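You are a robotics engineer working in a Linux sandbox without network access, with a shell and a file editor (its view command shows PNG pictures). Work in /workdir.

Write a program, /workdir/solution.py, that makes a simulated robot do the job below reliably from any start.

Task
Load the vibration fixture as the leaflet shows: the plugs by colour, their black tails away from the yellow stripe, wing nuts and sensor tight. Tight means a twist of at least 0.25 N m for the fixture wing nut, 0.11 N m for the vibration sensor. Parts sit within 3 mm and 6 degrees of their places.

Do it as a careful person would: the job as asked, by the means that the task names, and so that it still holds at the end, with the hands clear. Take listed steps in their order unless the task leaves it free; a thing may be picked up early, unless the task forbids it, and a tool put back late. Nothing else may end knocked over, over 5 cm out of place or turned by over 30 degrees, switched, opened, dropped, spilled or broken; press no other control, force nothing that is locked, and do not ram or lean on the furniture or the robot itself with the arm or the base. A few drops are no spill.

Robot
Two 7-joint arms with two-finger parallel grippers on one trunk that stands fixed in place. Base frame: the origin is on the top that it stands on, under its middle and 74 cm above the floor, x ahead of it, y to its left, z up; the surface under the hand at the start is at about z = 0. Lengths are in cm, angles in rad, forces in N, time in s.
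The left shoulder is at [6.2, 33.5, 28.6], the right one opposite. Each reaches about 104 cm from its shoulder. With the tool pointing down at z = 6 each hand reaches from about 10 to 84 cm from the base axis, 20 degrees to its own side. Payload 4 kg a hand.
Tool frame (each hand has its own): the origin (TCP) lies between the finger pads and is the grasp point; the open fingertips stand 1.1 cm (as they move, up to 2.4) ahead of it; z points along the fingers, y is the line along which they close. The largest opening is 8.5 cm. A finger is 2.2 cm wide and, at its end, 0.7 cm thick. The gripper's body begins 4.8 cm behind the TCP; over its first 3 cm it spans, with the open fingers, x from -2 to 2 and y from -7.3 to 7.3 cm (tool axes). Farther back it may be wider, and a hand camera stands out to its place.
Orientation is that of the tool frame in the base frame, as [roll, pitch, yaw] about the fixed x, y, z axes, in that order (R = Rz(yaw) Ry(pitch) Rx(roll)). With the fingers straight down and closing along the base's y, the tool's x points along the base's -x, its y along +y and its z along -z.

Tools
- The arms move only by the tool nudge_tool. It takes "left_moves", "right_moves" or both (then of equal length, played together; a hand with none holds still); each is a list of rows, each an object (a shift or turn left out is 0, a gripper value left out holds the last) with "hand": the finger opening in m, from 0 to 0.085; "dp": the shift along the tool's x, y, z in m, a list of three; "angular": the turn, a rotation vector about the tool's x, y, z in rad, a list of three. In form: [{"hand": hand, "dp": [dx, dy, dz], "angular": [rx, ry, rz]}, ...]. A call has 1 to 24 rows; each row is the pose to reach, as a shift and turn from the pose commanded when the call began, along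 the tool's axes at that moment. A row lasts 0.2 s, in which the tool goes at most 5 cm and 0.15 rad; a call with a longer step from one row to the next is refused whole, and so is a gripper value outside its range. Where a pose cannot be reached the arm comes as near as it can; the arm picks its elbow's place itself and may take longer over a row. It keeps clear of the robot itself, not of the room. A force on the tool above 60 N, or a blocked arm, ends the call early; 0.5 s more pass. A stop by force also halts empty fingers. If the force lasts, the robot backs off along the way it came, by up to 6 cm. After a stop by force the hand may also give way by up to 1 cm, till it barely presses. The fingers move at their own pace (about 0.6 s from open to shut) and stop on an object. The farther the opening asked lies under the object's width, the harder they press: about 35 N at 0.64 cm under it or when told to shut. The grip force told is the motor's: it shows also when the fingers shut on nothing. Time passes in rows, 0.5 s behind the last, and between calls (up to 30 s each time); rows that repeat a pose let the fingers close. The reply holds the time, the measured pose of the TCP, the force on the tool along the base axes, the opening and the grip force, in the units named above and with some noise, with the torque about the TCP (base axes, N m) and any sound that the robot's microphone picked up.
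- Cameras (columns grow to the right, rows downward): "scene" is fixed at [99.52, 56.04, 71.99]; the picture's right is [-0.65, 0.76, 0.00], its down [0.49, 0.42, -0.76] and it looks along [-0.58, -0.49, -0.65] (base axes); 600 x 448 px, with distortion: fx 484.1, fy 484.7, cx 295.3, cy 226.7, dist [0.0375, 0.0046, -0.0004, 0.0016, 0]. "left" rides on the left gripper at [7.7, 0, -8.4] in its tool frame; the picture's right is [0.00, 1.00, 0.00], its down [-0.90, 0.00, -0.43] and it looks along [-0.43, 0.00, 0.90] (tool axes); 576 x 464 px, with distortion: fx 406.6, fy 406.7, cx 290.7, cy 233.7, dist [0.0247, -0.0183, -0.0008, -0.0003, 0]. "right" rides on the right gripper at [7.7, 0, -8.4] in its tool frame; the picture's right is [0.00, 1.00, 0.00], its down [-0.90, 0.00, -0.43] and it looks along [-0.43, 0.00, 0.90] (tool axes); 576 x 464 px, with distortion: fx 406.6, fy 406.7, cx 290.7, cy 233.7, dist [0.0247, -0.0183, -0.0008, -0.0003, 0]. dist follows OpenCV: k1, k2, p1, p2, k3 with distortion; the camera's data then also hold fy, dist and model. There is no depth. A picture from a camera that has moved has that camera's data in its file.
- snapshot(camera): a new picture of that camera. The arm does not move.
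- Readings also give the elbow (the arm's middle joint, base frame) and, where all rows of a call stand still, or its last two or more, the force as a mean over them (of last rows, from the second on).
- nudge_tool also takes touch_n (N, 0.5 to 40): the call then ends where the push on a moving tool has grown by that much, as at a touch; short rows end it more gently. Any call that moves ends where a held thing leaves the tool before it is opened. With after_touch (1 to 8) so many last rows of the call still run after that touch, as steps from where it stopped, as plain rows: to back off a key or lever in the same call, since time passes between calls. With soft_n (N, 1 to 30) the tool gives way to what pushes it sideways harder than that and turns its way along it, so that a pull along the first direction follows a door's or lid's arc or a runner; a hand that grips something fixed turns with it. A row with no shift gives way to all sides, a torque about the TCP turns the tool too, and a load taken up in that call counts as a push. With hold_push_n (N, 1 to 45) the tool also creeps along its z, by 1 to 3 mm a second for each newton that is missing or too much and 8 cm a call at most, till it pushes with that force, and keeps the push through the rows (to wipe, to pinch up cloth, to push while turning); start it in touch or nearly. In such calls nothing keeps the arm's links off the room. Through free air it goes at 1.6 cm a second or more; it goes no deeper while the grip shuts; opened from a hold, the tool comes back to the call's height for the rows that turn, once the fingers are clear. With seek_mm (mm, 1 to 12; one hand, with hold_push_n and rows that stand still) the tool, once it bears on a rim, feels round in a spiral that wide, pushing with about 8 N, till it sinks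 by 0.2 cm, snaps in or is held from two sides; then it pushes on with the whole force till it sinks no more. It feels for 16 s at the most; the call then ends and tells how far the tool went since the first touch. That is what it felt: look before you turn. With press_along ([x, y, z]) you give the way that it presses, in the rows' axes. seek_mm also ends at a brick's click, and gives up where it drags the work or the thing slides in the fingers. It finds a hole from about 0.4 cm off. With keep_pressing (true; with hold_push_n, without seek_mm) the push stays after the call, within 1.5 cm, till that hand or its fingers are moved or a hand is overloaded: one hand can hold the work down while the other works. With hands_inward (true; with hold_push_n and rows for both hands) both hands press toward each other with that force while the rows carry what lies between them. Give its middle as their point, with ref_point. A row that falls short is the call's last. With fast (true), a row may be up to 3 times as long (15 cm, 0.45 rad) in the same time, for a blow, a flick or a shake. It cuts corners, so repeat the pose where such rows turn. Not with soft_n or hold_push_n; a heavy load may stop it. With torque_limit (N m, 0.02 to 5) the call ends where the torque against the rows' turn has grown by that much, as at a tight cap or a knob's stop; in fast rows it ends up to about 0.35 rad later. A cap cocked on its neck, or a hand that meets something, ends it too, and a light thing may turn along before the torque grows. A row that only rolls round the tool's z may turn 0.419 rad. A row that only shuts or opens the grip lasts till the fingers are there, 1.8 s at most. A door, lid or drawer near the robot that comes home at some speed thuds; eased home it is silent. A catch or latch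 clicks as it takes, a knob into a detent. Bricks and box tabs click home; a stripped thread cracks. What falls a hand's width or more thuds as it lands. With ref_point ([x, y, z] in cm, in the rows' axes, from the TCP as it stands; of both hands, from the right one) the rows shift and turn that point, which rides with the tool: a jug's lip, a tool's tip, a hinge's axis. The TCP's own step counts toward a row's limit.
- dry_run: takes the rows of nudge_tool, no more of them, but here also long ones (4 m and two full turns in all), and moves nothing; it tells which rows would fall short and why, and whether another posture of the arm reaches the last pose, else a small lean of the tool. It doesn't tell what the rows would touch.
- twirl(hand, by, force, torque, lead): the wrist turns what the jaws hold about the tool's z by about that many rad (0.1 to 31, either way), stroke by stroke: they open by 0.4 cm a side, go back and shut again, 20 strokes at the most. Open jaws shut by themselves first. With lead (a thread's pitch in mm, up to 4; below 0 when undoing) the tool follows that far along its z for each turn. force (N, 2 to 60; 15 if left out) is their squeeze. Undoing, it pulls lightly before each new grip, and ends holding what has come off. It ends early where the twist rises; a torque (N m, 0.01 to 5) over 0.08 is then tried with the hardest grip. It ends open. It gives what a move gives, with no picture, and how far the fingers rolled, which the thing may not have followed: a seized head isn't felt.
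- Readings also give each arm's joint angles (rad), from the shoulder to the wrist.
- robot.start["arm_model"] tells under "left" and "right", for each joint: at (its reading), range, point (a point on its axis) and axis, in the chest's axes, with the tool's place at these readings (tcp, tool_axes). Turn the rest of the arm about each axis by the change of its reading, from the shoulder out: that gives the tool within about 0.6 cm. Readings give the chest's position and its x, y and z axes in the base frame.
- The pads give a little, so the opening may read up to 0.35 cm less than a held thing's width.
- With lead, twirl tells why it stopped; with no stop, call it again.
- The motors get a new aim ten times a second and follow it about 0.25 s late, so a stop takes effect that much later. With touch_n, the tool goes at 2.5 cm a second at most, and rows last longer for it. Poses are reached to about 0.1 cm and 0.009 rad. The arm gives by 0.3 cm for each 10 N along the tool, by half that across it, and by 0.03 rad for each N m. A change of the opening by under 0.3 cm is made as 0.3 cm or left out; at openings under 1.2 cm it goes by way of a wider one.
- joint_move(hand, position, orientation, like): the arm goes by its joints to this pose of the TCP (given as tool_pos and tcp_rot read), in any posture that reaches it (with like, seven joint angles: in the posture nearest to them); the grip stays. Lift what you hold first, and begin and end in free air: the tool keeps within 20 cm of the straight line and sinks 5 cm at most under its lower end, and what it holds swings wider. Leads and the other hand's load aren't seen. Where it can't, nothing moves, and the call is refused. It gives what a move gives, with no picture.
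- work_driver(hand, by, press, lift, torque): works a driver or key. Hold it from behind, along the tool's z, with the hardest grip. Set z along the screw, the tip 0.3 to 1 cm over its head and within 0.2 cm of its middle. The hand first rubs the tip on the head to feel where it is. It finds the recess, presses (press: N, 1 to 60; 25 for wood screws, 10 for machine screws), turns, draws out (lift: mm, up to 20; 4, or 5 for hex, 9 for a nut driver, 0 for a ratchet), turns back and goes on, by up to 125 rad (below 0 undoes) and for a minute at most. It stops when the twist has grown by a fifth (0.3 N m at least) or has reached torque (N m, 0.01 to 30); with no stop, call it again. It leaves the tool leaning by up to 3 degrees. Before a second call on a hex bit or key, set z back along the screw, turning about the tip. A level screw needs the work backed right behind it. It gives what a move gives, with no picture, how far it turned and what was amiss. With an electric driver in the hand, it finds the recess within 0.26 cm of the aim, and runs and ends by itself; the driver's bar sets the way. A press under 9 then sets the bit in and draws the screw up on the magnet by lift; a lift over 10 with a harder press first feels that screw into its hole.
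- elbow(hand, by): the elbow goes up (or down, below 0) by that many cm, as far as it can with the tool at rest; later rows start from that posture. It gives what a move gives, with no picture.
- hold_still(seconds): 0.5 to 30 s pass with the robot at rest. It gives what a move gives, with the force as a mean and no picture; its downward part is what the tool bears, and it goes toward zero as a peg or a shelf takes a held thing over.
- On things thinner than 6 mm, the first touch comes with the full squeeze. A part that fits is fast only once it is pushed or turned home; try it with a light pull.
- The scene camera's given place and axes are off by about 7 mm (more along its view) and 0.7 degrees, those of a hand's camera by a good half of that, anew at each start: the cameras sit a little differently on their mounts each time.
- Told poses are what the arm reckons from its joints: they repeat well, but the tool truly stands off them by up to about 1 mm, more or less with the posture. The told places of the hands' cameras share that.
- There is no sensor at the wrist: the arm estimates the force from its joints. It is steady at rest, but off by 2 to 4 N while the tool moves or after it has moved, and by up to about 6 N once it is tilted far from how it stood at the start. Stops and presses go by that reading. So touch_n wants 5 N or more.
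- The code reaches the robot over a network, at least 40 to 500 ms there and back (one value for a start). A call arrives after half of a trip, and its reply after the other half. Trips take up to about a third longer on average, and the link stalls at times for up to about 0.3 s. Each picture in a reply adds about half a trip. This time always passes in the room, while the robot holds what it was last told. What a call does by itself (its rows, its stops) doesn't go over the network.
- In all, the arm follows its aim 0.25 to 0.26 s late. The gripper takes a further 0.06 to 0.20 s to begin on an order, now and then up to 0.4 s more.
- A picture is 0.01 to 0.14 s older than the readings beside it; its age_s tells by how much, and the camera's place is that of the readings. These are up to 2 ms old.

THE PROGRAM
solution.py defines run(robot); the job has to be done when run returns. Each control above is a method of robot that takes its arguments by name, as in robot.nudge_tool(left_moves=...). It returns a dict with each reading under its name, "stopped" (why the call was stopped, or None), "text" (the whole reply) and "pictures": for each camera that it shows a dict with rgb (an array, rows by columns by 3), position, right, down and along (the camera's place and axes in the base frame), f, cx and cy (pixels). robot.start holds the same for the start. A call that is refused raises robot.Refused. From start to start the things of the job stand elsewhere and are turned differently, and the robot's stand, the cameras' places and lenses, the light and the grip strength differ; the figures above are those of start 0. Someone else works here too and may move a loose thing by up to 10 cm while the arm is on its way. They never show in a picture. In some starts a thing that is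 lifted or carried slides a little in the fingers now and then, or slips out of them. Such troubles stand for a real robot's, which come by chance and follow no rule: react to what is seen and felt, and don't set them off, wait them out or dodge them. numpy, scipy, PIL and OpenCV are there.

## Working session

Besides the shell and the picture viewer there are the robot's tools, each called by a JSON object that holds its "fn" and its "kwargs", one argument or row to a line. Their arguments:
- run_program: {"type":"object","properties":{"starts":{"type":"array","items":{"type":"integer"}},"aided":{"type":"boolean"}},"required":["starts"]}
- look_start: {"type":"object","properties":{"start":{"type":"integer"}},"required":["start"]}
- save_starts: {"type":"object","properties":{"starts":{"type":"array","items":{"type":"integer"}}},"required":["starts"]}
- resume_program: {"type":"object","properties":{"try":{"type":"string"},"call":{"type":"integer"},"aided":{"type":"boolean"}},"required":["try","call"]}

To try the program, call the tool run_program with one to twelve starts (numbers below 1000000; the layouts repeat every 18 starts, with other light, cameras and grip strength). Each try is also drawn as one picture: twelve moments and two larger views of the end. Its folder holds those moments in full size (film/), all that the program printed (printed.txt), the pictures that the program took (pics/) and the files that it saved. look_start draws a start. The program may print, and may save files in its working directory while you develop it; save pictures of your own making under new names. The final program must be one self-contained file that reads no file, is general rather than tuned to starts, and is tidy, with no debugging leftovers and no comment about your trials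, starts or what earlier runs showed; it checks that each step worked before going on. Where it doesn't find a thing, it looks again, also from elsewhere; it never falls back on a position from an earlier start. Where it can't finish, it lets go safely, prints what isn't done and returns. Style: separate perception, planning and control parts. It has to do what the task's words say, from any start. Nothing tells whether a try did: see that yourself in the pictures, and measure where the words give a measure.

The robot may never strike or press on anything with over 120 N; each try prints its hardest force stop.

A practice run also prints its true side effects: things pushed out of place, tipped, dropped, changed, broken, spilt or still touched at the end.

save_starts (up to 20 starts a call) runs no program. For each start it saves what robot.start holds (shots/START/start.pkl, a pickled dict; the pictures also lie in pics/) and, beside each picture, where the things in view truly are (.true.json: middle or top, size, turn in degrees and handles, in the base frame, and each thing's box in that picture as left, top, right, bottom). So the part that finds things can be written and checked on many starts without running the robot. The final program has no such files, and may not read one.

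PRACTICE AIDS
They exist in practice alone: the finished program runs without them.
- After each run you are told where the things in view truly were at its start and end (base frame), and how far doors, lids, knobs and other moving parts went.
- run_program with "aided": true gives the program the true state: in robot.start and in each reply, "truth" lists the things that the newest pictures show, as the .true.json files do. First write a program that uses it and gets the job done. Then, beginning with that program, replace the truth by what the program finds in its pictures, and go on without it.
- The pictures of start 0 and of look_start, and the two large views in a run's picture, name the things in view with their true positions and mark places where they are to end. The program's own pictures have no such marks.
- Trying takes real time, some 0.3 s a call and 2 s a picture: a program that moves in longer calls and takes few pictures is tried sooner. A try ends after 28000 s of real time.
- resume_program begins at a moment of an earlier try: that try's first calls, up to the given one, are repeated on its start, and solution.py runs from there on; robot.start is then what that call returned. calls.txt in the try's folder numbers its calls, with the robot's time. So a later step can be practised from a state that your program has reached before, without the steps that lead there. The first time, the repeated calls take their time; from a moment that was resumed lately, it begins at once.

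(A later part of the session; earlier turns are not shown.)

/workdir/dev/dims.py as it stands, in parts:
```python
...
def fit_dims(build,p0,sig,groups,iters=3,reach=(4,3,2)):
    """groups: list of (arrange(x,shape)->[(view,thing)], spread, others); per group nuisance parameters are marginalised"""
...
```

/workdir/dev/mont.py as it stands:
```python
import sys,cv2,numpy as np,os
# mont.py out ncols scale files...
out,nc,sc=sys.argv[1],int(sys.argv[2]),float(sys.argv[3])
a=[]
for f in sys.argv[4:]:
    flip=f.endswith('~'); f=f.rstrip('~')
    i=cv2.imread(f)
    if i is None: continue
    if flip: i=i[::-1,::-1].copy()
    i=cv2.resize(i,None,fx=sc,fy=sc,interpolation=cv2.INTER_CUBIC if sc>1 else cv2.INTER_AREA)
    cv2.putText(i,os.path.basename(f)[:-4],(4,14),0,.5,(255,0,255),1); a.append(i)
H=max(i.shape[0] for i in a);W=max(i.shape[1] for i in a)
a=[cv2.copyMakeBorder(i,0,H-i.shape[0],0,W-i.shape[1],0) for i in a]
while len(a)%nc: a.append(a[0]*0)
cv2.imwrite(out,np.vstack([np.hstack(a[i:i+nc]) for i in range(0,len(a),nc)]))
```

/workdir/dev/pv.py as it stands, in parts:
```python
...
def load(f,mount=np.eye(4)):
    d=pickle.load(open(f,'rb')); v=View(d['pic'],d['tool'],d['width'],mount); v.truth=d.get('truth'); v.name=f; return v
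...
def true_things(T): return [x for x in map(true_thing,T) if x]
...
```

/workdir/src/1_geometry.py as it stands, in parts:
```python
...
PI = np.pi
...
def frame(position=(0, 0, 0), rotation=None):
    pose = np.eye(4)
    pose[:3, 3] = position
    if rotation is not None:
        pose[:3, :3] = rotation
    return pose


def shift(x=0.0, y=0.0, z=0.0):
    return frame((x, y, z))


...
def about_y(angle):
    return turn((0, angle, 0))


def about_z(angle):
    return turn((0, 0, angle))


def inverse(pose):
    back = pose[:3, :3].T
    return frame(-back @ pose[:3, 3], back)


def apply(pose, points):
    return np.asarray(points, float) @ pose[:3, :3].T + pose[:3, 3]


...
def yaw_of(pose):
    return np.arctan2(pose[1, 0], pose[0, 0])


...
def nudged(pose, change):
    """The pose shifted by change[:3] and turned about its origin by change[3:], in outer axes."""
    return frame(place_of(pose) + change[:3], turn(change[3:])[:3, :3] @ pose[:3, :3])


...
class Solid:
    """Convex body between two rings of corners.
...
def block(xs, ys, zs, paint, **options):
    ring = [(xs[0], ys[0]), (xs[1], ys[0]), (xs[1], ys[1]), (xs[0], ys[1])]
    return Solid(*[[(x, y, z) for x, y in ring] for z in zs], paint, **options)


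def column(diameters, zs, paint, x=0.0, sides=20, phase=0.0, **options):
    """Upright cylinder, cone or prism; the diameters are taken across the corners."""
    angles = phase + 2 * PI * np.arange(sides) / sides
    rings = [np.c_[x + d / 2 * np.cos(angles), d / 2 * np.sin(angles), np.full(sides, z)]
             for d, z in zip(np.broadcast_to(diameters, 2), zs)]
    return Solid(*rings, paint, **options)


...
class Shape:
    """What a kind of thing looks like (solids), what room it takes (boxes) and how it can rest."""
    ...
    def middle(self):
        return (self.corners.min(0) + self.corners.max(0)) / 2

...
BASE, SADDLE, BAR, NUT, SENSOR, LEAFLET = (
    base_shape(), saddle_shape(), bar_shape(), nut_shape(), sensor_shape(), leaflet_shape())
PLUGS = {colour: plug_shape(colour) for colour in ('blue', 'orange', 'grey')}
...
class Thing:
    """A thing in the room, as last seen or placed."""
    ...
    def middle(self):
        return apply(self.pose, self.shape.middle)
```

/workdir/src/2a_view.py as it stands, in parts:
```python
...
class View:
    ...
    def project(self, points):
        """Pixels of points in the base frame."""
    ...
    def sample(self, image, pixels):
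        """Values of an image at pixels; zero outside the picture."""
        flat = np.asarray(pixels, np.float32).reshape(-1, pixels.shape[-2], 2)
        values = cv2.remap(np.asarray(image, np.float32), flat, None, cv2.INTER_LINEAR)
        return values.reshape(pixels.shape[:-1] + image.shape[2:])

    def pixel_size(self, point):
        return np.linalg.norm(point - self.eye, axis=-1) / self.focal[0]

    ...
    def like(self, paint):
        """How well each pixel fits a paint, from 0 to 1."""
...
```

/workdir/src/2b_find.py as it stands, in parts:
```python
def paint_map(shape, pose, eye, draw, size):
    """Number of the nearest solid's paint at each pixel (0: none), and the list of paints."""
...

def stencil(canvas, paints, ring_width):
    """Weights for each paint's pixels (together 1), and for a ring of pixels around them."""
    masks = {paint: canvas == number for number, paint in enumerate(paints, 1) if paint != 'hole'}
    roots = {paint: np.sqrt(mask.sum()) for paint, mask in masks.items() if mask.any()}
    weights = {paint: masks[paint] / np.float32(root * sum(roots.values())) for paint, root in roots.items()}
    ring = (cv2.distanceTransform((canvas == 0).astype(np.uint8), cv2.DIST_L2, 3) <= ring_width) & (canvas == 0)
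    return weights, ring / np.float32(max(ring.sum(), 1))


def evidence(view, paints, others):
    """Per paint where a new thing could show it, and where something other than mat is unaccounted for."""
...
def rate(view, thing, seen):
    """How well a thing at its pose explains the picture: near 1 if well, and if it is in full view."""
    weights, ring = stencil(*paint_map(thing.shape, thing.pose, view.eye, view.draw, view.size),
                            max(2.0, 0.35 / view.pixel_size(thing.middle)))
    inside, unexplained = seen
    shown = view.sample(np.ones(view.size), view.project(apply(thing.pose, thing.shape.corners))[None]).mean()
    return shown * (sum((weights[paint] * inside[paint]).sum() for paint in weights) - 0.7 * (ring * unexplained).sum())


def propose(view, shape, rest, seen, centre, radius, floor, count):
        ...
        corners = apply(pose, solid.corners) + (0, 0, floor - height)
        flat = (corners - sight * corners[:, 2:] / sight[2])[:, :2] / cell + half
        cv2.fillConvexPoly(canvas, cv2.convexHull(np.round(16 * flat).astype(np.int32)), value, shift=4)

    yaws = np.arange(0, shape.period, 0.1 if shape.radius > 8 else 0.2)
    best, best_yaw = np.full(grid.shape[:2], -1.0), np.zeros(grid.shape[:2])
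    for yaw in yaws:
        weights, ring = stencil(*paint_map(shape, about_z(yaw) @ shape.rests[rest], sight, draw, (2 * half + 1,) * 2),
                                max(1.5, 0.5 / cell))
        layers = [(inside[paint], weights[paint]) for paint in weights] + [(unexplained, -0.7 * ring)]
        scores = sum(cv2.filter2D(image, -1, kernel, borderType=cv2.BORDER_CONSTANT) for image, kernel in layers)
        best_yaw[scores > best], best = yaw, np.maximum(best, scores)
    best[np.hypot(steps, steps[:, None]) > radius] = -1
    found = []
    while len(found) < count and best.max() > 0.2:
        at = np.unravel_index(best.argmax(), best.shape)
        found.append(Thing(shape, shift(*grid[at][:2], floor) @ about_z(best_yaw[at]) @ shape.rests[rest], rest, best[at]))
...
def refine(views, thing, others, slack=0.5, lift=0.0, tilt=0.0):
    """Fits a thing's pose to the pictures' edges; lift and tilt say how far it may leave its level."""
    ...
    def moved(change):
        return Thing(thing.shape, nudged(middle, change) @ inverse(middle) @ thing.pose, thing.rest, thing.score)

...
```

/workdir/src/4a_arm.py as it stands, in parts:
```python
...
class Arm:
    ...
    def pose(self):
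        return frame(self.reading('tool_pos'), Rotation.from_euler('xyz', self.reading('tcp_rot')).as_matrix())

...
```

View /workdir/start0/pics/000_scene.png

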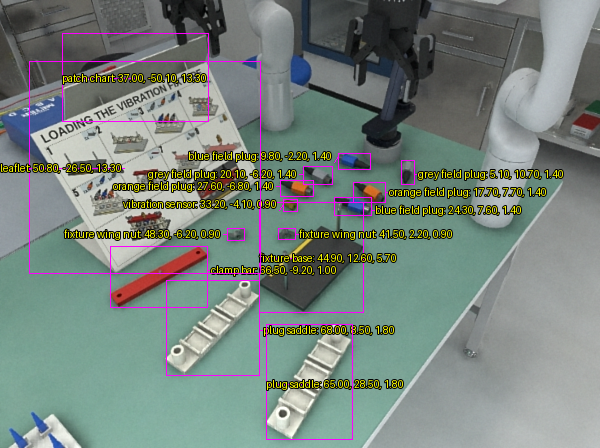

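View /workdir/pics/top0.png

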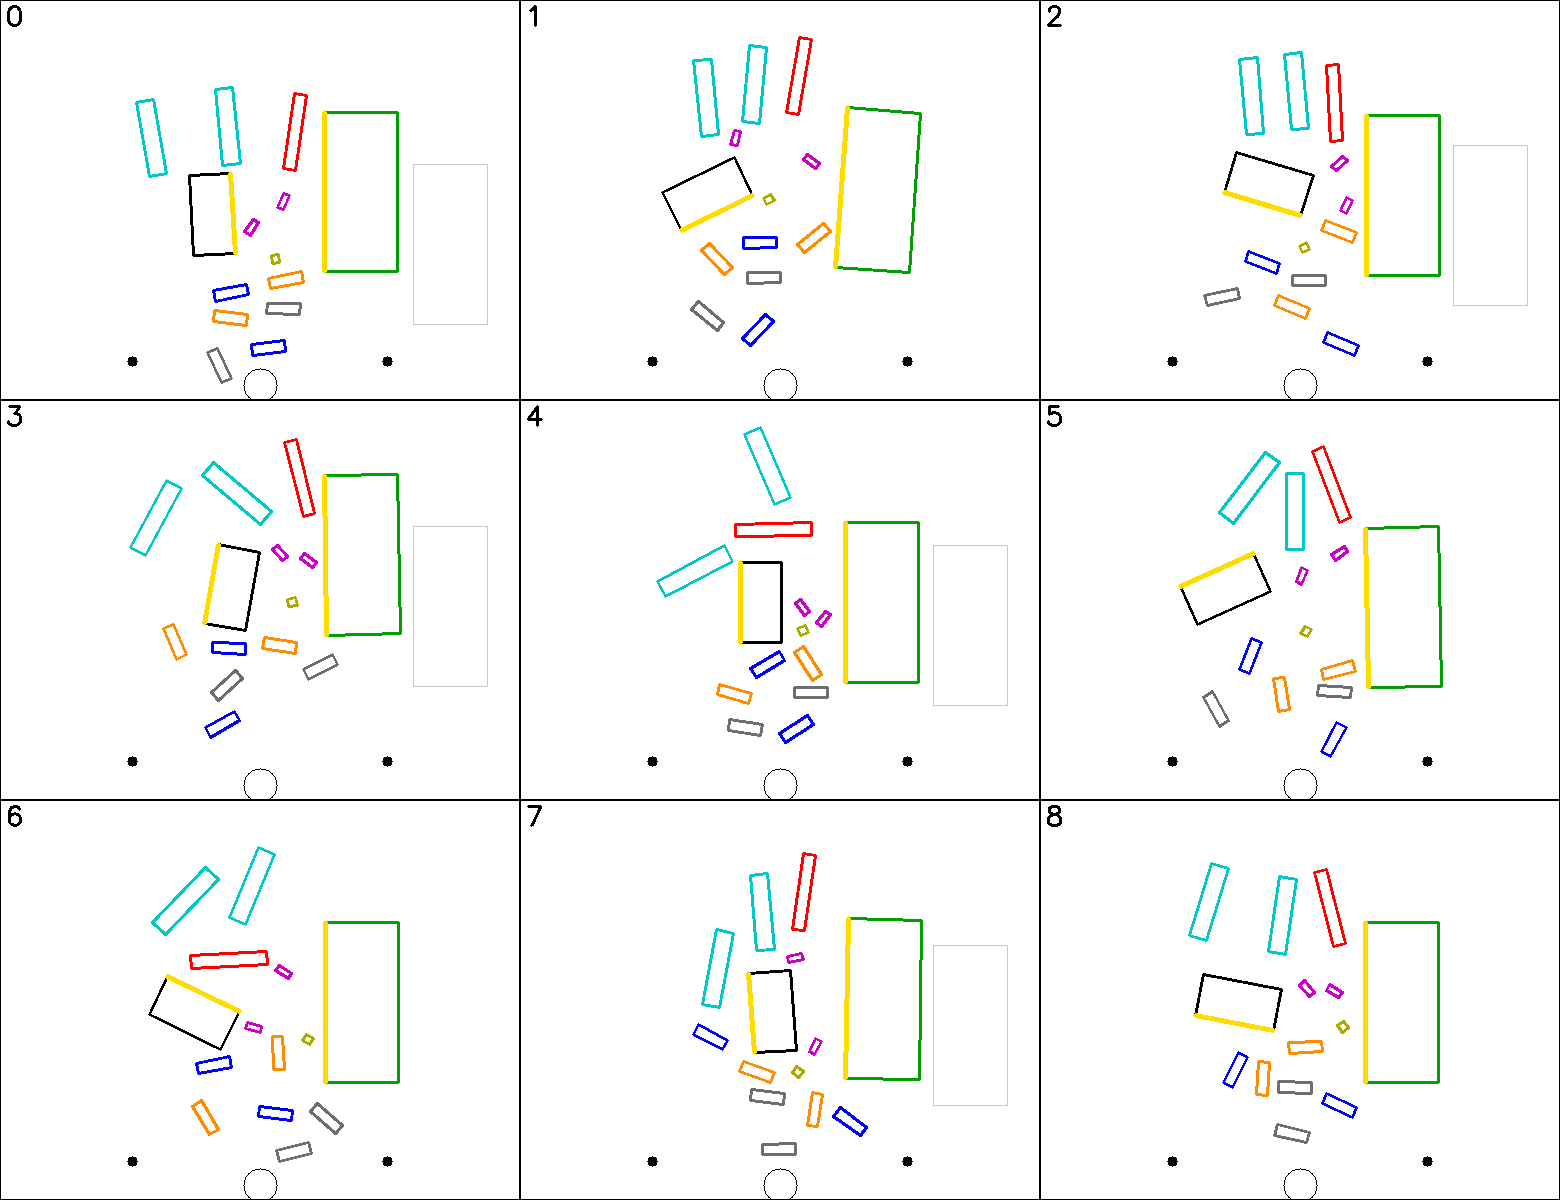

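View /workdir/pics/top1.png

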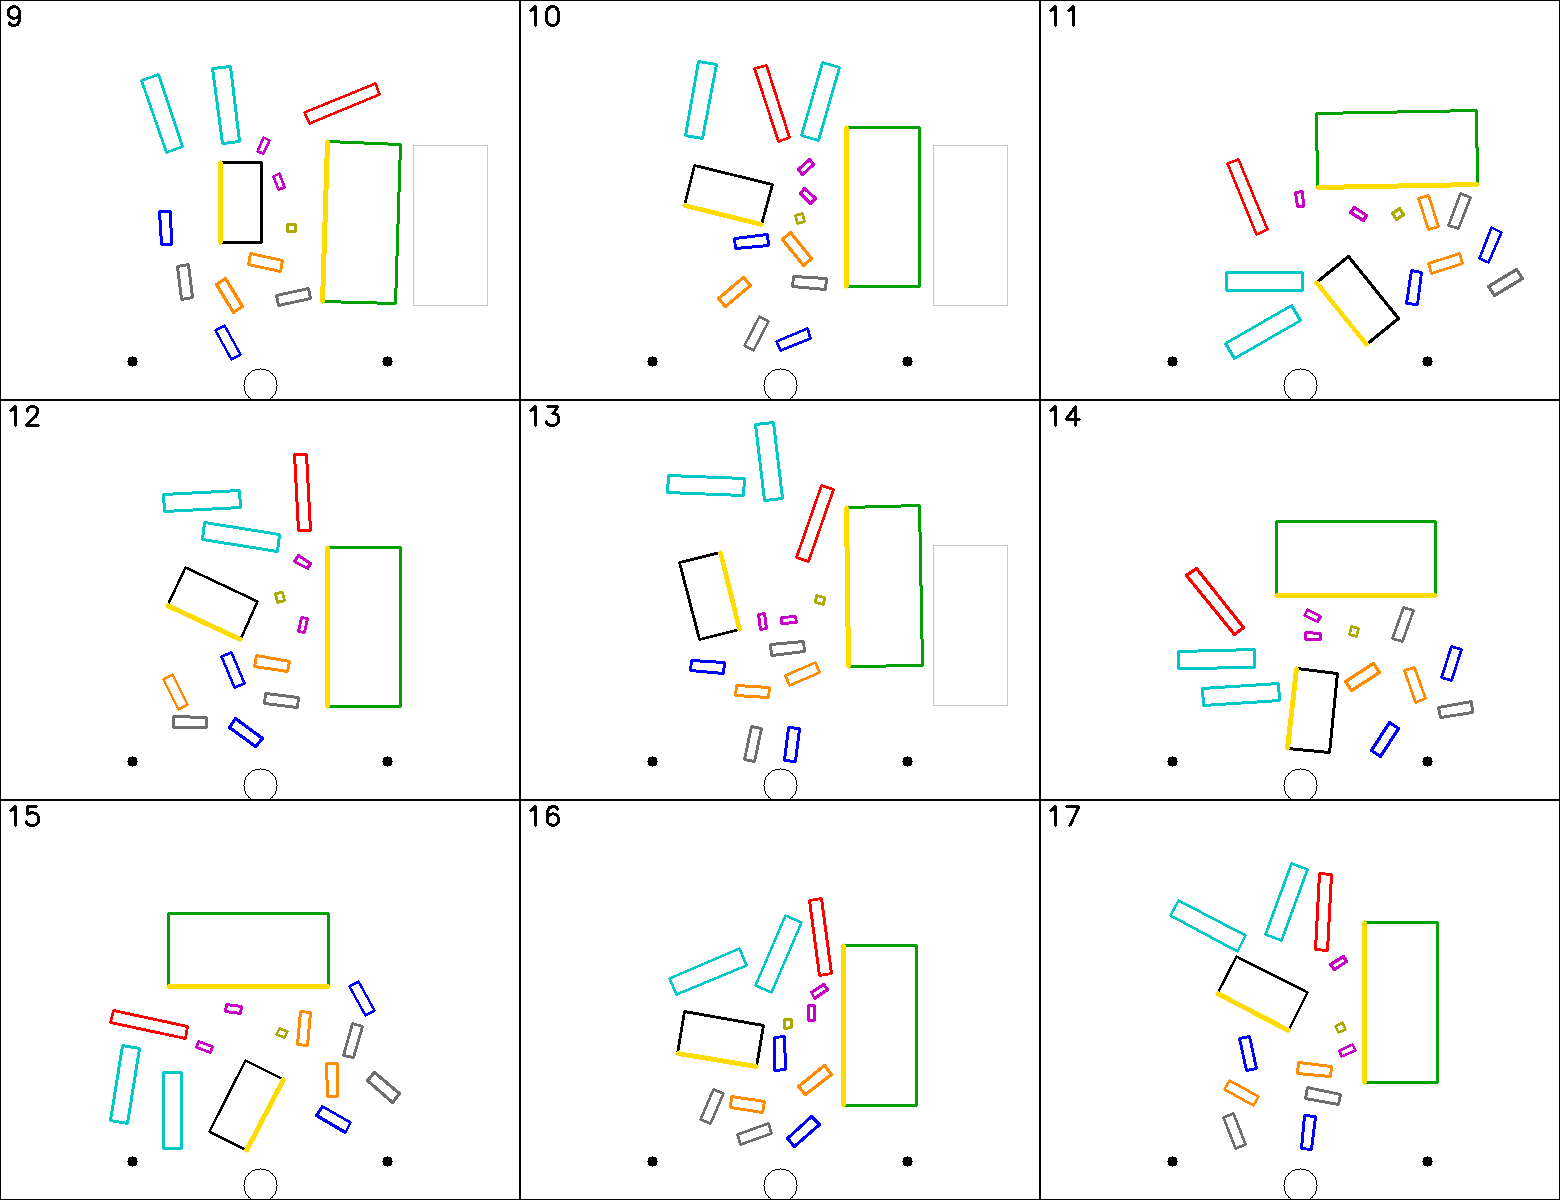

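```bash
cd /workdir; python dev/mont.py pics/m.png 3 0.8 runs/020_start0/left_survey{0,1,2}.png runs/020_start0/right_survey{0,1,2}.png runs/020_start0/left_near{0,1,2}.png; cat runs/020_start0/log.txt | cut -c1-200
```

```text
None [-0.63   0.026  0.119  1.471  0.     1.646  0.01 ] 9.3
None [-0.808  0.033 -0.061  1.464 -0.002  1.646  0.026] 18.2
left 14 0.0 [64.9 13.1 39.1] None [0.33 0.42 0.   1.14 0.   1.13 0.  ] [ 0.082  0.459 -0.419  1.126  0.239  1.15  -0.136] 22.5
left 7 0.0 [39.  17.5 39.1] None [ 0.45 -0.2   0.    1.86  0.    1.04  0.  ] [-0.161 -0.209 -0.442  1.845 -0.182  1.049  0.213] 25.4
left 8 0.0 [20.   3.7 40. ] None [ 1.14 -0.15  0.    1.72  0.    1.32  0.  ] [ 0.127 -0.213 -0.749  1.712 -0.206  1.349  0.278] 27.8
left 12 0.0 [44.9 12.6 24. ] None [ 0.5   0.37  0.    1.62 -0.    1.15  2.  ] [ 0.03   0.456 -0.667  1.602  0.297  1.19   1.737] 31.7
left 15 0.0 [44.9 12.6 24. ] None [0.5  0.37 0.   1.62 0.   1.15 0.  ] [ 0.337  0.382 -0.206  1.614  0.084  1.157 -0.066] 35.5
left 15 0.0 [44.9 12.6 24. ] None [ 0.5   0.37  0.    1.62  0.    1.15 -2.  ] [ 0.637  0.367  0.218  1.634 -0.086  1.147 -1.908] 39.2
left 8 0.0 [44.9 12.6 17. ] None [ 0.5   0.45  0.    1.74  0.    0.94 -1.  ] [ 0.471  0.456 -0.016  1.742  0.007  0.946 -0.991] 41.6
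left 8 0.0 [41.6  6.4 26. ] None [ 0.65  0.36  0.    1.56  0.    1.22 -0.16] [ 0.452  0.38  -0.269  1.553  0.106  1.223 -0.239] 43.9
left 4 0.0 [48.2 18.8 26. ] None [0.34 0.36 0.   1.56 0.   1.22 0.16] [ 0.171  0.374 -0.211  1.559  0.079  1.215  0.103] 45.7
settle [-0.046  0.018 -0.02 ] [-0.032  0.044 -0.01 ] [ 0.041 -0.074  0.   ] [-0.032  0.022  0.02 ] [0.044 0.015 0.01 ]
settle [-0.001  0.022 -0.05 ] [-0.052 -0.03  -0.01 ] [0.062 0.011 0.04 ] [-0.045  0.046  0.05 ] [-0.058  0.064 -0.03 ]
settle [-0.005  0.018 -0.02 ] [-0.001  0.005  0.01 ] [-0.014  0.023  0.   ] [-0.01  0.01  0.  ] [-0.042 -0.007  0.04 ]
left 10 0.01 [20.1 -6.2 11. ] None [ 1.23  0.52  0.    1.88  0.    0.74 -0.8 ] [ 1.052  0.529 -0.236  1.885  0.171  0.75  -0.948] 62.4
left 6 0.0 [41.5  2.2 11. ] None [ 0.73  0.61  0.    1.71  0.    0.83 -0.8 ] [ 0.661  0.609 -0.082  1.705  0.066  0.834 -0.846] 65.2
left 3 0.0 [48.3 -6.2 11. ] None [ 0.76  0.81  0.    1.28  0.    1.05 -0.8 ] [ 0.709  0.817 -0.077  1.272  0.065  1.061 -0.84 ] 66.5
left 4 0.0 [33.2 -4.1 11. ] None [ 0.95  0.59  0.    1.74  0.    0.81 -0.8 ] [ 0.831  0.595 -0.155  1.74   0.122  0.817 -0.899] 68.9
left 17 0.01 [30. 55. 42.] None [-0.74  0.02  0.    1.48  0.    1.64  0.  ] [-0.117  0.019  0.653  1.484 -0.012  1.646  0.038] 73.2
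right 20 0.05 [ 23.4 -16.8  40. ] None [ 0.76 -0.35 -0.    1.86 -0.    1.39 -0.  ] [-0.138 -0.44  -0.431  1.859 -0.293  1.464  0.483] 78.0
right 8 0.0 [ 42.7 -35.2  40. ] None [-0.05 -0.05 -0.    1.64 -0.    1.31 -0.  ] [-0.405 -0.045 -0.316  1.634 -0.021  1.307  0.042] 80.5
right 6 0.0 [ 51.9 -15.2  39.1] None [ 0.38  0.12 -0.    1.56 -0.    1.02 -0.  ] [-0.094  0.143 -0.536  1.553  0.106  1.023 -0.08 ] 82.5
right 12 0.0 [ 30. -55.  42.] None [-0.73  0.02 -0.    1.47 -0.    1.64 -0.  ] [-0.679  0.03   0.077  1.47  -0.007  1.646  0.03 ] 86.0
```

View /workdir/pics/m.png

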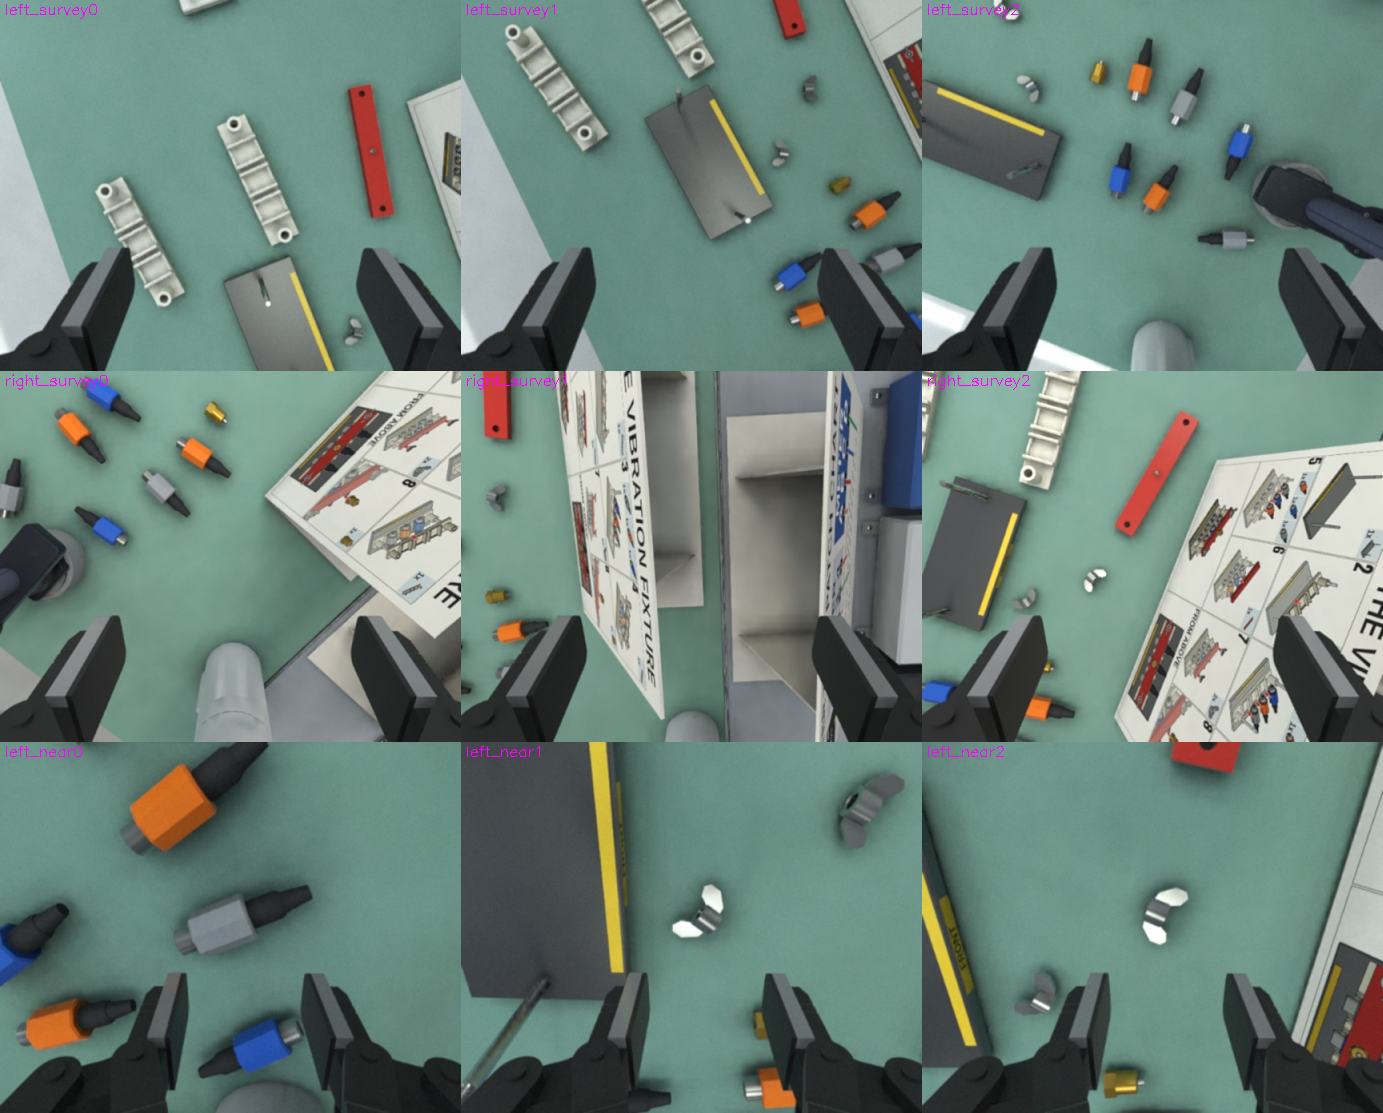

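```bash
cd /workdir; cat > dev/dbg1.py <<'E'
exec(open('/workdir/dev/pv.py').read())
import collections
acc=collections.defaultdict(list)
for k in (0,1,2,3,4,5,9,11,12,14,15,16):
  for f in sorted(glob.glob(f'runs/020_start{k}/*_survey?.pkl')):
    v=load(f); T=true_things(v.truth)
    for t in T:
        if t.shape in (NUT,LEAFLET): continue
        px=v.project(apply(t.pose,t.shape.corners))
        if v.sample(v.usable,px[None]).min()<.99: continue
        r,s=refine([v],t,(),1.2)
        if s<.5: continue
        c,p=paint_map(r.shape,r.pose,v.eye,v.draw,v.size)
        for i,n in enumerate(p,1):
            m=cv2.erode((c==i).astype(np.uint8),np.ones((3,3)))>0
            if m.sum()>6: acc[t.shape.name,n].append([v.like(n)[c==i].mean(),*[np.median(x[m]) for x in v.tints]])
        seen=evidence(v,set(p),[]); w,ring=stencil(c,p,max(2,.35/v.pixel_size(r.middle)))
        acc[t.shape.name,'ring'].append([(ring*seen[1]).sum(),s,rate(v,r,seen),0])
for k,a in sorted(acc.items()):
    a=np.array(a); print(k,len(a),*[np.percentile(a[:,i],[3,50,97]).round(2) for i in range(4)])
E
python dev/dbg1.py
```

```text
('bar', 'hole') 13 [0.92 1.   1.  ] [0.68 1.17 1.26] [-0.07 -0.04 -0.01] [-1.37 -1.19 -1.02]
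('bar', 'metal') 3 [0.01 0.13 0.15] [0.41 0.43 0.53] [0.05 0.06 0.08] [-0.32 -0.32 -0.3 ]
('bar', 'red') 13 [0.88 0.92 0.97] [1.03 1.26 1.36] [-0.04 -0.01  0.02] [-0.51 -0.41 -0.22]
('bar', 'ring') 13 [0.58 0.68 0.77] [0.7  0.98 1.  ] [0.36 0.44 0.48] [0. 0. 0.]
('base', 'metal') 14 [0.85 0.92 0.96] [0.17 0.2  0.23] [0.06 0.09 0.13] [-0.47 -0.4  -0.32]
('base', 'plate') 14 [0.88 0.93 0.95] [0.18 0.21 0.25] [0.05 0.1  0.16] [-0.42 -0.21 -0.02]
('base', 'ring') 14 [0.01 0.06 0.15] [0.71 0.83 0.94] [0.79 0.86 0.92] [0. 0. 0.]
('base', 'yellow') 14 [0.74 0.9  0.97] [0.25 0.34 0.39] [-0.85 -0.71 -0.56] [0.09 0.15 0.2 ]
('blue plug', 'blue') 44 [0.85 0.9  0.96] [-0.35 -0.29 -0.25] [0.68 0.72 0.75] [-0.38 -0.32 -0.21]
('blue plug', 'dark') 44 [0.61 0.72 0.8 ] [0.19 0.21 0.23] [0.1  0.12 0.13] [-0.96 -0.9  -0.8 ]
('blue plug', 'metal') 44 [0.51 0.69 0.82] [0.11 0.18 0.23] [0.04 0.08 0.12] [-0.45 -0.27 -0.01]
('blue plug', 'ring') 44 [0.15 0.23 0.3 ] [0.69 0.8  0.9 ] [0.54 0.64 0.71] [0. 0. 0.]
('grey plug', 'dark') 42 [0.68 0.78 0.85] [0.19 0.21 0.23] [0.1  0.11 0.13] [-1.03 -0.91 -0.83]
('grey plug', 'grey') 42 [0.78 0.87 0.95] [0.2  0.22 0.23] [0.11 0.12 0.12] [-0.07  0.1   0.18]
('grey plug', 'metal') 42 [0.4  0.77 0.85] [0.05 0.19 0.24] [0.03 0.08 0.12] [-0.49 -0.18  0.12]
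('grey plug', 'ring') 42 [0.01 0.05 0.15] [0.63 0.8  0.91] [0.7  0.77 0.81] [0. 0. 0.]
('orange plug', 'dark') 52 [0.66 0.75 0.86] [0.2  0.22 0.24] [0.1  0.11 0.13] [-0.99 -0.91 -0.82]
('orange plug', 'metal') 52 [0.38 0.73 0.83] [0.05 0.2  0.23] [0.03 0.08 0.11] [-0.54 -0.21  0.1 ]
('orange plug', 'orange') 52 [0.76 0.84 0.91] [0.69 0.85 0.89] [-0.81 -0.73 -0.6 ] [-0.35 -0.21 -0.13]
('orange plug', 'ring') 52 [0.21 0.33 0.44] [0.63 0.81 0.9 ] [0.43 0.57 0.65] [0. 0. 0.]
('saddle', 'hole') 23 [0.78 0.91 0.96] [0.25 0.26 0.28] [-0.07 -0.04 -0.02] [-1.01 -0.73 -0.59]
('saddle', 'ring') 23 [0.1  0.23 0.39] [0.68 0.9  0.98] [0.71 0.81 0.89] [0. 0. 0.]
('saddle', 'white') 23 [0.91 0.97 1.  ] [0.24 0.25 0.27] [0.01 0.01 0.03] [0.26 0.29 0.32]
('sensor', 'brass') 40 [0.83 0.88 0.94] [0.3  0.38 0.42] [-0.69 -0.65 -0.55] [-0.54 -0.43 -0.16]
('sensor', 'ring') 40 [0.15 0.26 0.34] [0.73 0.86 0.98] [0.57 0.68 0.73] [0. 0. 0.]
```

```bash
cd /workdir; python - <<'E'
import re
p='src/2b_find.py'; s=open(p).read()
s=s.replace('''def stencil(canvas, paints, ring_width):
    """Weights for each paint's pixels (together 1), and for a ring of pixels around them."""''','''def stencil(canvas, paints, gap, ring_width):
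    """Weights for each paint's pixels (together 1), and for a ring of pixels a gap away from them."""''')
s=s.replace('''    ring = (cv2.distanceTransform((canvas == 0).astype(np.uint8), cv2.DIST_L2, 3) <= ring_width) & (canvas == 0)
''','''    distance = cv2.distanceTransform((canvas == 0).astype(np.uint8), cv2.DIST_L2, 3)
    ring = (distance > gap) & (distance <= gap + ring_width)
''')
s=s.replace('''                            max(2.0, 0.35 / view.pixel_size(thing.middle)))''','''                            2.0, max(2.0, 0.3 / view.pixel_size(thing.middle)))''')
s=s.replace('''                                max(1.5, 0.5 / cell))''','''                                1.0, max(1.5, 0.4 / cell))''')
open(p,'w').write(s)
E
sed -i 's/stencil(c,p,max/stencil(c,p,2,max/' dev/dbg1.py; python dev/dbg1.py | grep ring
cat > dev/dim_parts.py <<'E'
exec(open('/workdir/dev/dims.py').read())
M=pickle.load(open('dev/mounts3.pkl','rb'))
def groups(shape0,rests,pat='*',far=45,tilt=0.003):
    G=[]
    for (k,side),(mount,bp) in M.items():
        V=[load(f,mount) for f in sorted(glob.glob(f'runs/020_start{k}/{side}_{pat}.pkl'))]
        T=true_things(list({(t['name'],tuple(t['centre'])):t for v in V[:1]+V[-4:] for t in v.truth}.values()))
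        for t in T:
            if t.shape.name.split()[-1]!=shape0.name.split()[-1]: continue
            W=[v for v in V if np.linalg.norm(v.eye-t.middle)<far and v.sample(v.usable,v.project(apply(t.pose,t.shape.corners))[None]).mean()>.7]
            if len(W)<2: continue
            best=None
            for r in rests:
                for fl in (0,PI):
                    x=Thing(t.shape,shift(*t.middle[:2],0)@about_z(yaw_of(t.pose@inverse(t.shape.rests[t.rest]))+fl)@t.shape.rests[r],r)
                    x,s=refine(W,x,(),.4,.03,tilt)
                    if best is None or s>best[1]: best=x,s
            x,s=best
            if s<.55: continue
            def arr(p,S,W=W,x=x):
                m=frame(x.middle); S=S[x.shape.name] if isinstance(S,dict) else S
                return [(v,Thing(S,nudged(m,p)@inverse(m)@x.pose)) for v in W]
            G.append((arr,[.3,.3,.04,tilt,tilt,.1],(),x))
    print(len(G),'groups'); return G
which=sys.argv[1]
if which=='saddle':
    def build(p):
        L,W,fl,a,b,rib,lipw,lip,d,top,h=p
        solids=[block((-L,L),(-W,W),(0,fl),'white')]
        for x in (-4.6,0,4.6):
            for s in (-1,1):
                solids.append(block((x+s*a,x+s*b),(-W,W),(fl,rib),'white')); solids.append(block((x-a,x+a),(s*lipw,s*W),(fl,lip),'white'))
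        for x in (-8.8,8.8): solids+=[column(d,(fl,top),'white',x),column(h,(top,top+.01),'hole',x,mark=True)]
        return Shape('saddle',solids,spacing=.31)
    fit_dims(build,[10,2.3,.8,1.47,1.93,1.8,1.9,1.2,2.2,3.6,1.0],[.1]*11,[g[:3] for g in groups(SADDLE,['level'],far=55)])
if which=='bar':
    def build(p):
        L,W,t,d,top,h=p
        return Shape('bar',[block((-L,L),(-W,W),(0,t),'red'),column(d,(t,top),'metal')]+[column(h,(t,t+.01),'hole',x,mark=True) for x in (-8.8,8.8)],spacing=.31)
    fit_dims(build,[10,1.6,1.2,.45,1.9,1.],[.1]*6,[g[:3] for g in groups(BAR,['level'],far=58)])
if which=='plug':
    def build(p):
        w,l,dn,n,dt,t1,d2,d3,t2=p
        so=[column(w/np.cos(PI/8),(-l,l),'grey',sides=8,phase=PI/8),column(dn,(-n,-l),'metal'),column(dt,(l,t1),'dark'),column((d2,d3),(t1,t2),'dark')]
        return Shape('plug',[s.moved(about_y(PI/2)) for s in so],spacing=.21)
    fit_dims(build,[2.8,1.8,1.7,3.1,1.7,3.5,1.45,.9,5.6],[.15]*9,[g[:3] for g in groups(PLUGS['grey'],['level'],far=40) if 'grey' in g[3].shape.name])
if which=='sensor':
    def build(p):
        f,h,d,t,d2,t2=p
        return Shape('sensor',[column(f/np.cos(PI/6),(0,h),'brass',sides=6),column(d,(h,t),'brass'),column(d2,(t,t2),'metal',sides=12)],spacing=.153)
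    G=groups(SENSOR,['level'],far=36,tilt=.05); print([round(float(np.arccos(g[3].pose[2,2])),2) for g in G],[round(g[3].pose[2,3],2) for g in G])
    fit_dims(build,[1.9,.9,1.7,2.7,.45,3.2],[.15]*6,[g[:3] for g in G])
if which=='nut':
    def build(p):
        d,h,w=p[:3]; o=np.array(p[3:]).reshape(-1,2)
        return Shape('wing nut',[column(d,(0,h),'metal')]+[Solid(*[[(s*r,y,z) for r,z in o] for y in (-w,w)],'metal') for s in (-1,1)],spacing=.153)
    G=groups(NUT,list(NUT.rests)[:5],far=36,tilt=.05); print([(g[3].rest,round(float(np.arccos(g[3].pose[2,2])),2),round(g[3].pose[2,0],2)) for g in G])
    fit_dims(build,[1.7,1.2,.2,0.8,0.22,1.22,0.3,1.95,1.1,1.95,1.82,1.55,2.0,1.0,1.8,0.72,1.25],[.1]*3+[.05]*14,[g[:3] for g in G],reach=(3,2))
E
(for w in saddle bar plug; do echo $w; python dev/dim_parts.py $w 2>&1 | tail -4; done > /tmp/a.txt &) ; for w in sensor nut; do echo $w; python dev/dim_parts.py $w 2>&1 | tail -5; done; sleep 20; cat /tmp/a.txt
```

```text
('bar', 'ring') 13 [0.   0.03 0.17] [0.7  0.98 1.  ] [0.78 0.88 0.93] [0. 0. 0.]
('base', 'ring') 14 [0. 0. 0.] [0.71 0.83 0.94] [0.82 0.91 0.94] [0. 0. 0.]
('blue plug', 'ring') 44 [0.   0.   0.02] [0.69 0.8  0.9 ] [0.7  0.81 0.85] [0. 0. 0.]
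('grey plug', 'ring') 42 [0.   0.   0.01] [0.63 0.8  0.91] [0.72 0.8  0.87] [0. 0. 0.]
('orange plug', 'ring') 52 [0.   0.03 0.08] [0.63 0.81 0.9 ] [0.67 0.76 0.83] [0. 0. 0.]
('saddle', 'ring') 23 [0.   0.   0.01] [0.68 0.9  0.98] [0.91 0.97 1.  ] [0. 0. 0.]
('sensor', 'ring') 40 [0.   0.   0.01] [0.73 0.86 0.98] [0.75 0.85 0.92] [0. 0. 0.]
sensor
[1.63, 1.63, 1.62, 1.63, 1.64, 1.62, 1.6, 1.63, 1.61] [np.float64(1.02), np.float64(1.03), np.float64(1.01), np.float64(1.03), np.float64(1.03), np.float64(1.01), np.float64(0.97), np.float64(1.02), np.float64(0.97)]
[1.896 0.902 1.73  2.603 0.38  3.15 ] sup 0.68 mad 0.566
[1.897 0.907 1.741 2.578 0.354 3.137] sup 0.79 mad 0.436
[1.897 0.909 1.745 2.573 0.348 3.134] sup 0.83 mad 0.365
sd [0.012 0.02  0.011 0.012 0.027 0.021]
nut
14 groups
[('level', 1.6, np.float64(0.01)), ('level', 1.57, np.float64(-0.0)), ('level', 1.56, np.float64(-0.01)), ('level', 1.57, np.float64(-0.01)), ('level', 1.58, np.float64(0.0)), ('level', 1.58, np.float64(0.0)), ('level', 1.56, np.float64(-0.0)), ('level', 1.57, np.float64(-0.02)), ('level', 1.57, np.float64(0.0)), ('upright', 0.02, np.float64(0.01)), ('level', 1.59, np.float64(-0.01)), ('level', 1.56, np.float64(0.02)), ('level', 1.56, np.float64(-0.01)), ('level', 1.57, np.float64(0.0))]
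[1.686 1.195 0.18  0.8   0.221 1.232 0.302 1.947 1.102 1.947 1.809 1.567 2.015 1.035 1.786 0.753 1.233] sup 0.67 mad 0.406
[1.689 1.198 0.181 0.799 0.225 1.235 0.305 1.947 1.107 1.948 1.811 1.573 2.023 1.043 1.788 0.761 1.233] sup 0.74 mad 0.294
sd [0.019 0.014 0.012 0.048 0.023 0.023 0.02  0.014 0.022 0.012 0.022 0.025 0.015 0.023 0.022 0.028 0.044]
saddle
[9.984 2.284 0.78  1.453 1.934 1.824 1.9   1.136 2.209 3.54  1.15 ] sup 0.74 mad 0.463
[9.98  2.283 0.78  1.45  1.933 1.833 1.9   1.121 2.21  3.532 1.178] sup 0.82 mad 0.347
[9.979 2.283 0.794 1.45  1.932 1.843 1.9   1.124 2.207 3.54  1.183] sup 0.83 mad 0.297
sd [0.013 0.004 0.026 0.021 0.019 0.03  0.1   0.03  0.023 0.019 0.015]
bar
[9.968 1.573 1.245 0.464 1.886 0.953] sup 0.88 mad 0.423
[9.964 1.57  1.254 0.469 1.88  0.947] sup 0.91 mad 0.338
[9.962 1.573 1.262 0.469 1.881 0.946] sup 0.9 mad 0.305
sd [0.022 0.011 0.038 0.043 0.071 0.035]
plug
[2.754 1.772 1.725 3.051 1.777 3.546 1.498 0.885 5.608] sup 0.61 mad 0.555
[2.751 1.768 1.737 3.04  1.788 3.551 1.5   0.886 5.605] sup 0.75 mad 0.369
[2.76  1.771 1.744 3.041 1.791 3.541 1.484 0.896 5.603] sup 0.8 mad 0.185
sd [0.035 0.02  0.063 0.04  0.039 0.104 0.085 0.071 0.036]
```

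```bash
cd /workdir; grep -ho "stop [a-zA-Z][^[]*" runs/01*/printed.txt runs/00*/printed.txt runs/01*/log.txt 2>/dev/null | sed 's/[0-9.]\+/N/g' | cut -c1-150 | sort | uniq -c | sort -rn | head -20; grep -n "torque\|seek" dev/t[1-7].py | cut -c1-260 | head; cat runs/020_start0/calls.txt | head -5; python - <<'E'
import pickle
d=pickle.load(open('/workdir/runs/020_start0/left_near1.pkl','rb'))
for t in d['truth'][:30]:
    if 'nut' in t['name'] or 'base' in t['name']: print(t)
E
```

```text
    727 stop None 
     84 stop stopped in row N (left hand): the force on the tool changed by as much as was asked; the commanded pose now lies on the row's line, as far along 
      1 stop stopped in row N (right hand): the force on the tool changed by as much as was asked; the commanded pose now lies on the row's line, as far along
      1 stop stopped in row N (left hand): the force on the tool passed its limit at N N (the readings are from after the stop); the commanded pose is now the
dev/t1.py:25:        roll(e, L, pi, hold_push_n=8, torque_limit=0.35); e.snap(L, f'n_t{i}'); print(near(e, 'nut', s))
dev/t1.py:27:    r = robot.twirl(hand=L, by=6.28, force=20, torque=0.35, lead=1.25); print(r['text']); e.snap(L, 'n_tw'); print(near(e, 'nut', s))
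dev/t2.py:25:        r = roll(e, L, pi, astep=0.3, torque_limit=0.3)
dev/t4.py:17:        roll(e, L, pi, astep=0.3, torque_limit=0.5); e.snap(L, f's_t{i}'); print(near(e, 'sensor', s))
1 1.0 s nudge_tool
2 9.3 s joint_move
3 10.3 s nudge_tool
4 18.2 s joint_move
5 22.5 s nudge_tool
{'name': 'fixture base', 'centre': [44.9, 12.6, 5.7], 'size': [21.0, 11.0, 11.5], 'yaw': 3.0, 'tilt': 0, 'foot_top_z': [0.0, 11.5]}
{'name': 'fixture wing nut', 'centre': [41.5, 2.2, 0.9], 'size': [3.9, 1.7, 2.0], 'yaw': 146.0, 'tilt': 90, 'foot_top_z': [0.0, 1.7]}
{'name': 'fixture wing nut', 'centre': [48.3, -6.2, 0.9], 'size': [3.9, 1.7, 2.0], 'yaw': -21.0, 'tilt': 90, 'foot_top_z': [0.0, 1.7]}
```

```bash
cd /workdir; grep -rhoE "stopped (in|before|:)[^|;]*(;[^;]*)?" runs/0*/printed.txt runs/0*/log.txt 2>/dev/null | sed 's/[0-9.]\+/N/g' | cut -c1-330 | sort | uniq -c | sort -rn | head -12; grep -rh "left the" runs/0*/printed.txt runs/0*/log.txt | head -3 | rev | cut -c1-300 | rev; cat dev/rolllib.py | head -30
```

```text
     84 stopped in row N (left hand): the force on the tool changed by as much as was asked; the commanded pose now lies on the row's line, as far along as the tool got [] N
     26 stopped in row N (left hand): the force on the tool changed by as much as was asked; the commanded pose now lies on the row's line, as far along as the tool got [N, N, N]
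     16 stopped in row N (right hand): the held thing left the tool; the commanded pose is now the measured one
     16 stopped in row N (left hand): the force on the tool changed by as much as was asked; the commanded pose now lies on the row's line, as far along as the tool got [N, -N, N]
     14 stopped in row N (left hand): the force on the tool changed by as much as was asked; the commanded pose now lies on the row's line, as far along as the tool got [-N, N, N]
     13 stopped in row N (left hand): the force on the tool changed by as much as was asked; the commanded pose now lies on the row's line, as far along as the tool got [-N, -N, N]
      8 stopped in row N (left hand): the held thing left the tool; the commanded pose is now the measured one
      8 stopped in row N (left hand): the force on the tool changed by as much as was asked; the commanded pose now lies on the row's line, as far along as the tool got [N, -N, -N]
      3 stopped in row N (left hand): the force on the tool changed by as much as was asked; the commanded pose now lies on the row's line, as far along as the tool got [N, N, -N]
      3 stopped in row N (left hand): the force on the tool changed by as much as was asked; the commanded pose now lies on the row's line, as far along as the tool got [-N, N, -N]
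      1 stopped in row N (right hand): the force on the tool changed by as much as was asked; the commanded pose now lies on the row's line, as far along as the tool got [] N
      1 stopped in row N (right hand): the force on the tool changed by as much as was asked; the commanded pose now lies on the row's line, as far along as the tool got [-N, N, N]

def roll(e, h, ang, hand=None, dz=0., astep=0.41, **kw):
    p, R = e.cmd[h]; n = int(np.ceil(abs(ang)/astep)); rows = []
    for k in range(1, n+1):
        row = {'angular': [0, 0, ang*k/n]}
        if dz: row['dp'] = [0, 0, dz*k/n/100]
        if hand is not None: row['hand'] = hand/100
        rows.append(row)
    r = e.r.nudge_tool(**{h+'_moves': rows}, **kw); e.last = r
    e.cmd[h] = e.meas(h) if (r['stopped'] or 'hold_push_n' in kw) else (p+R[:, 2]*dz, R@Rz(ang))
    print('roll', round(ang, 2), 't', r['time_s'], r[h+'_tool_pos'], r[h+'_tcp_rot'], 'F', r[h+'_wrist_force'], 'M', r[h+'_moment'], r[h+'_width'], r[h+'_joint angles'], (r['stopped'] or '')[:60], r.get('sound', ''))
    return r
bash: rev: command not found
bash: rev: command not found
```

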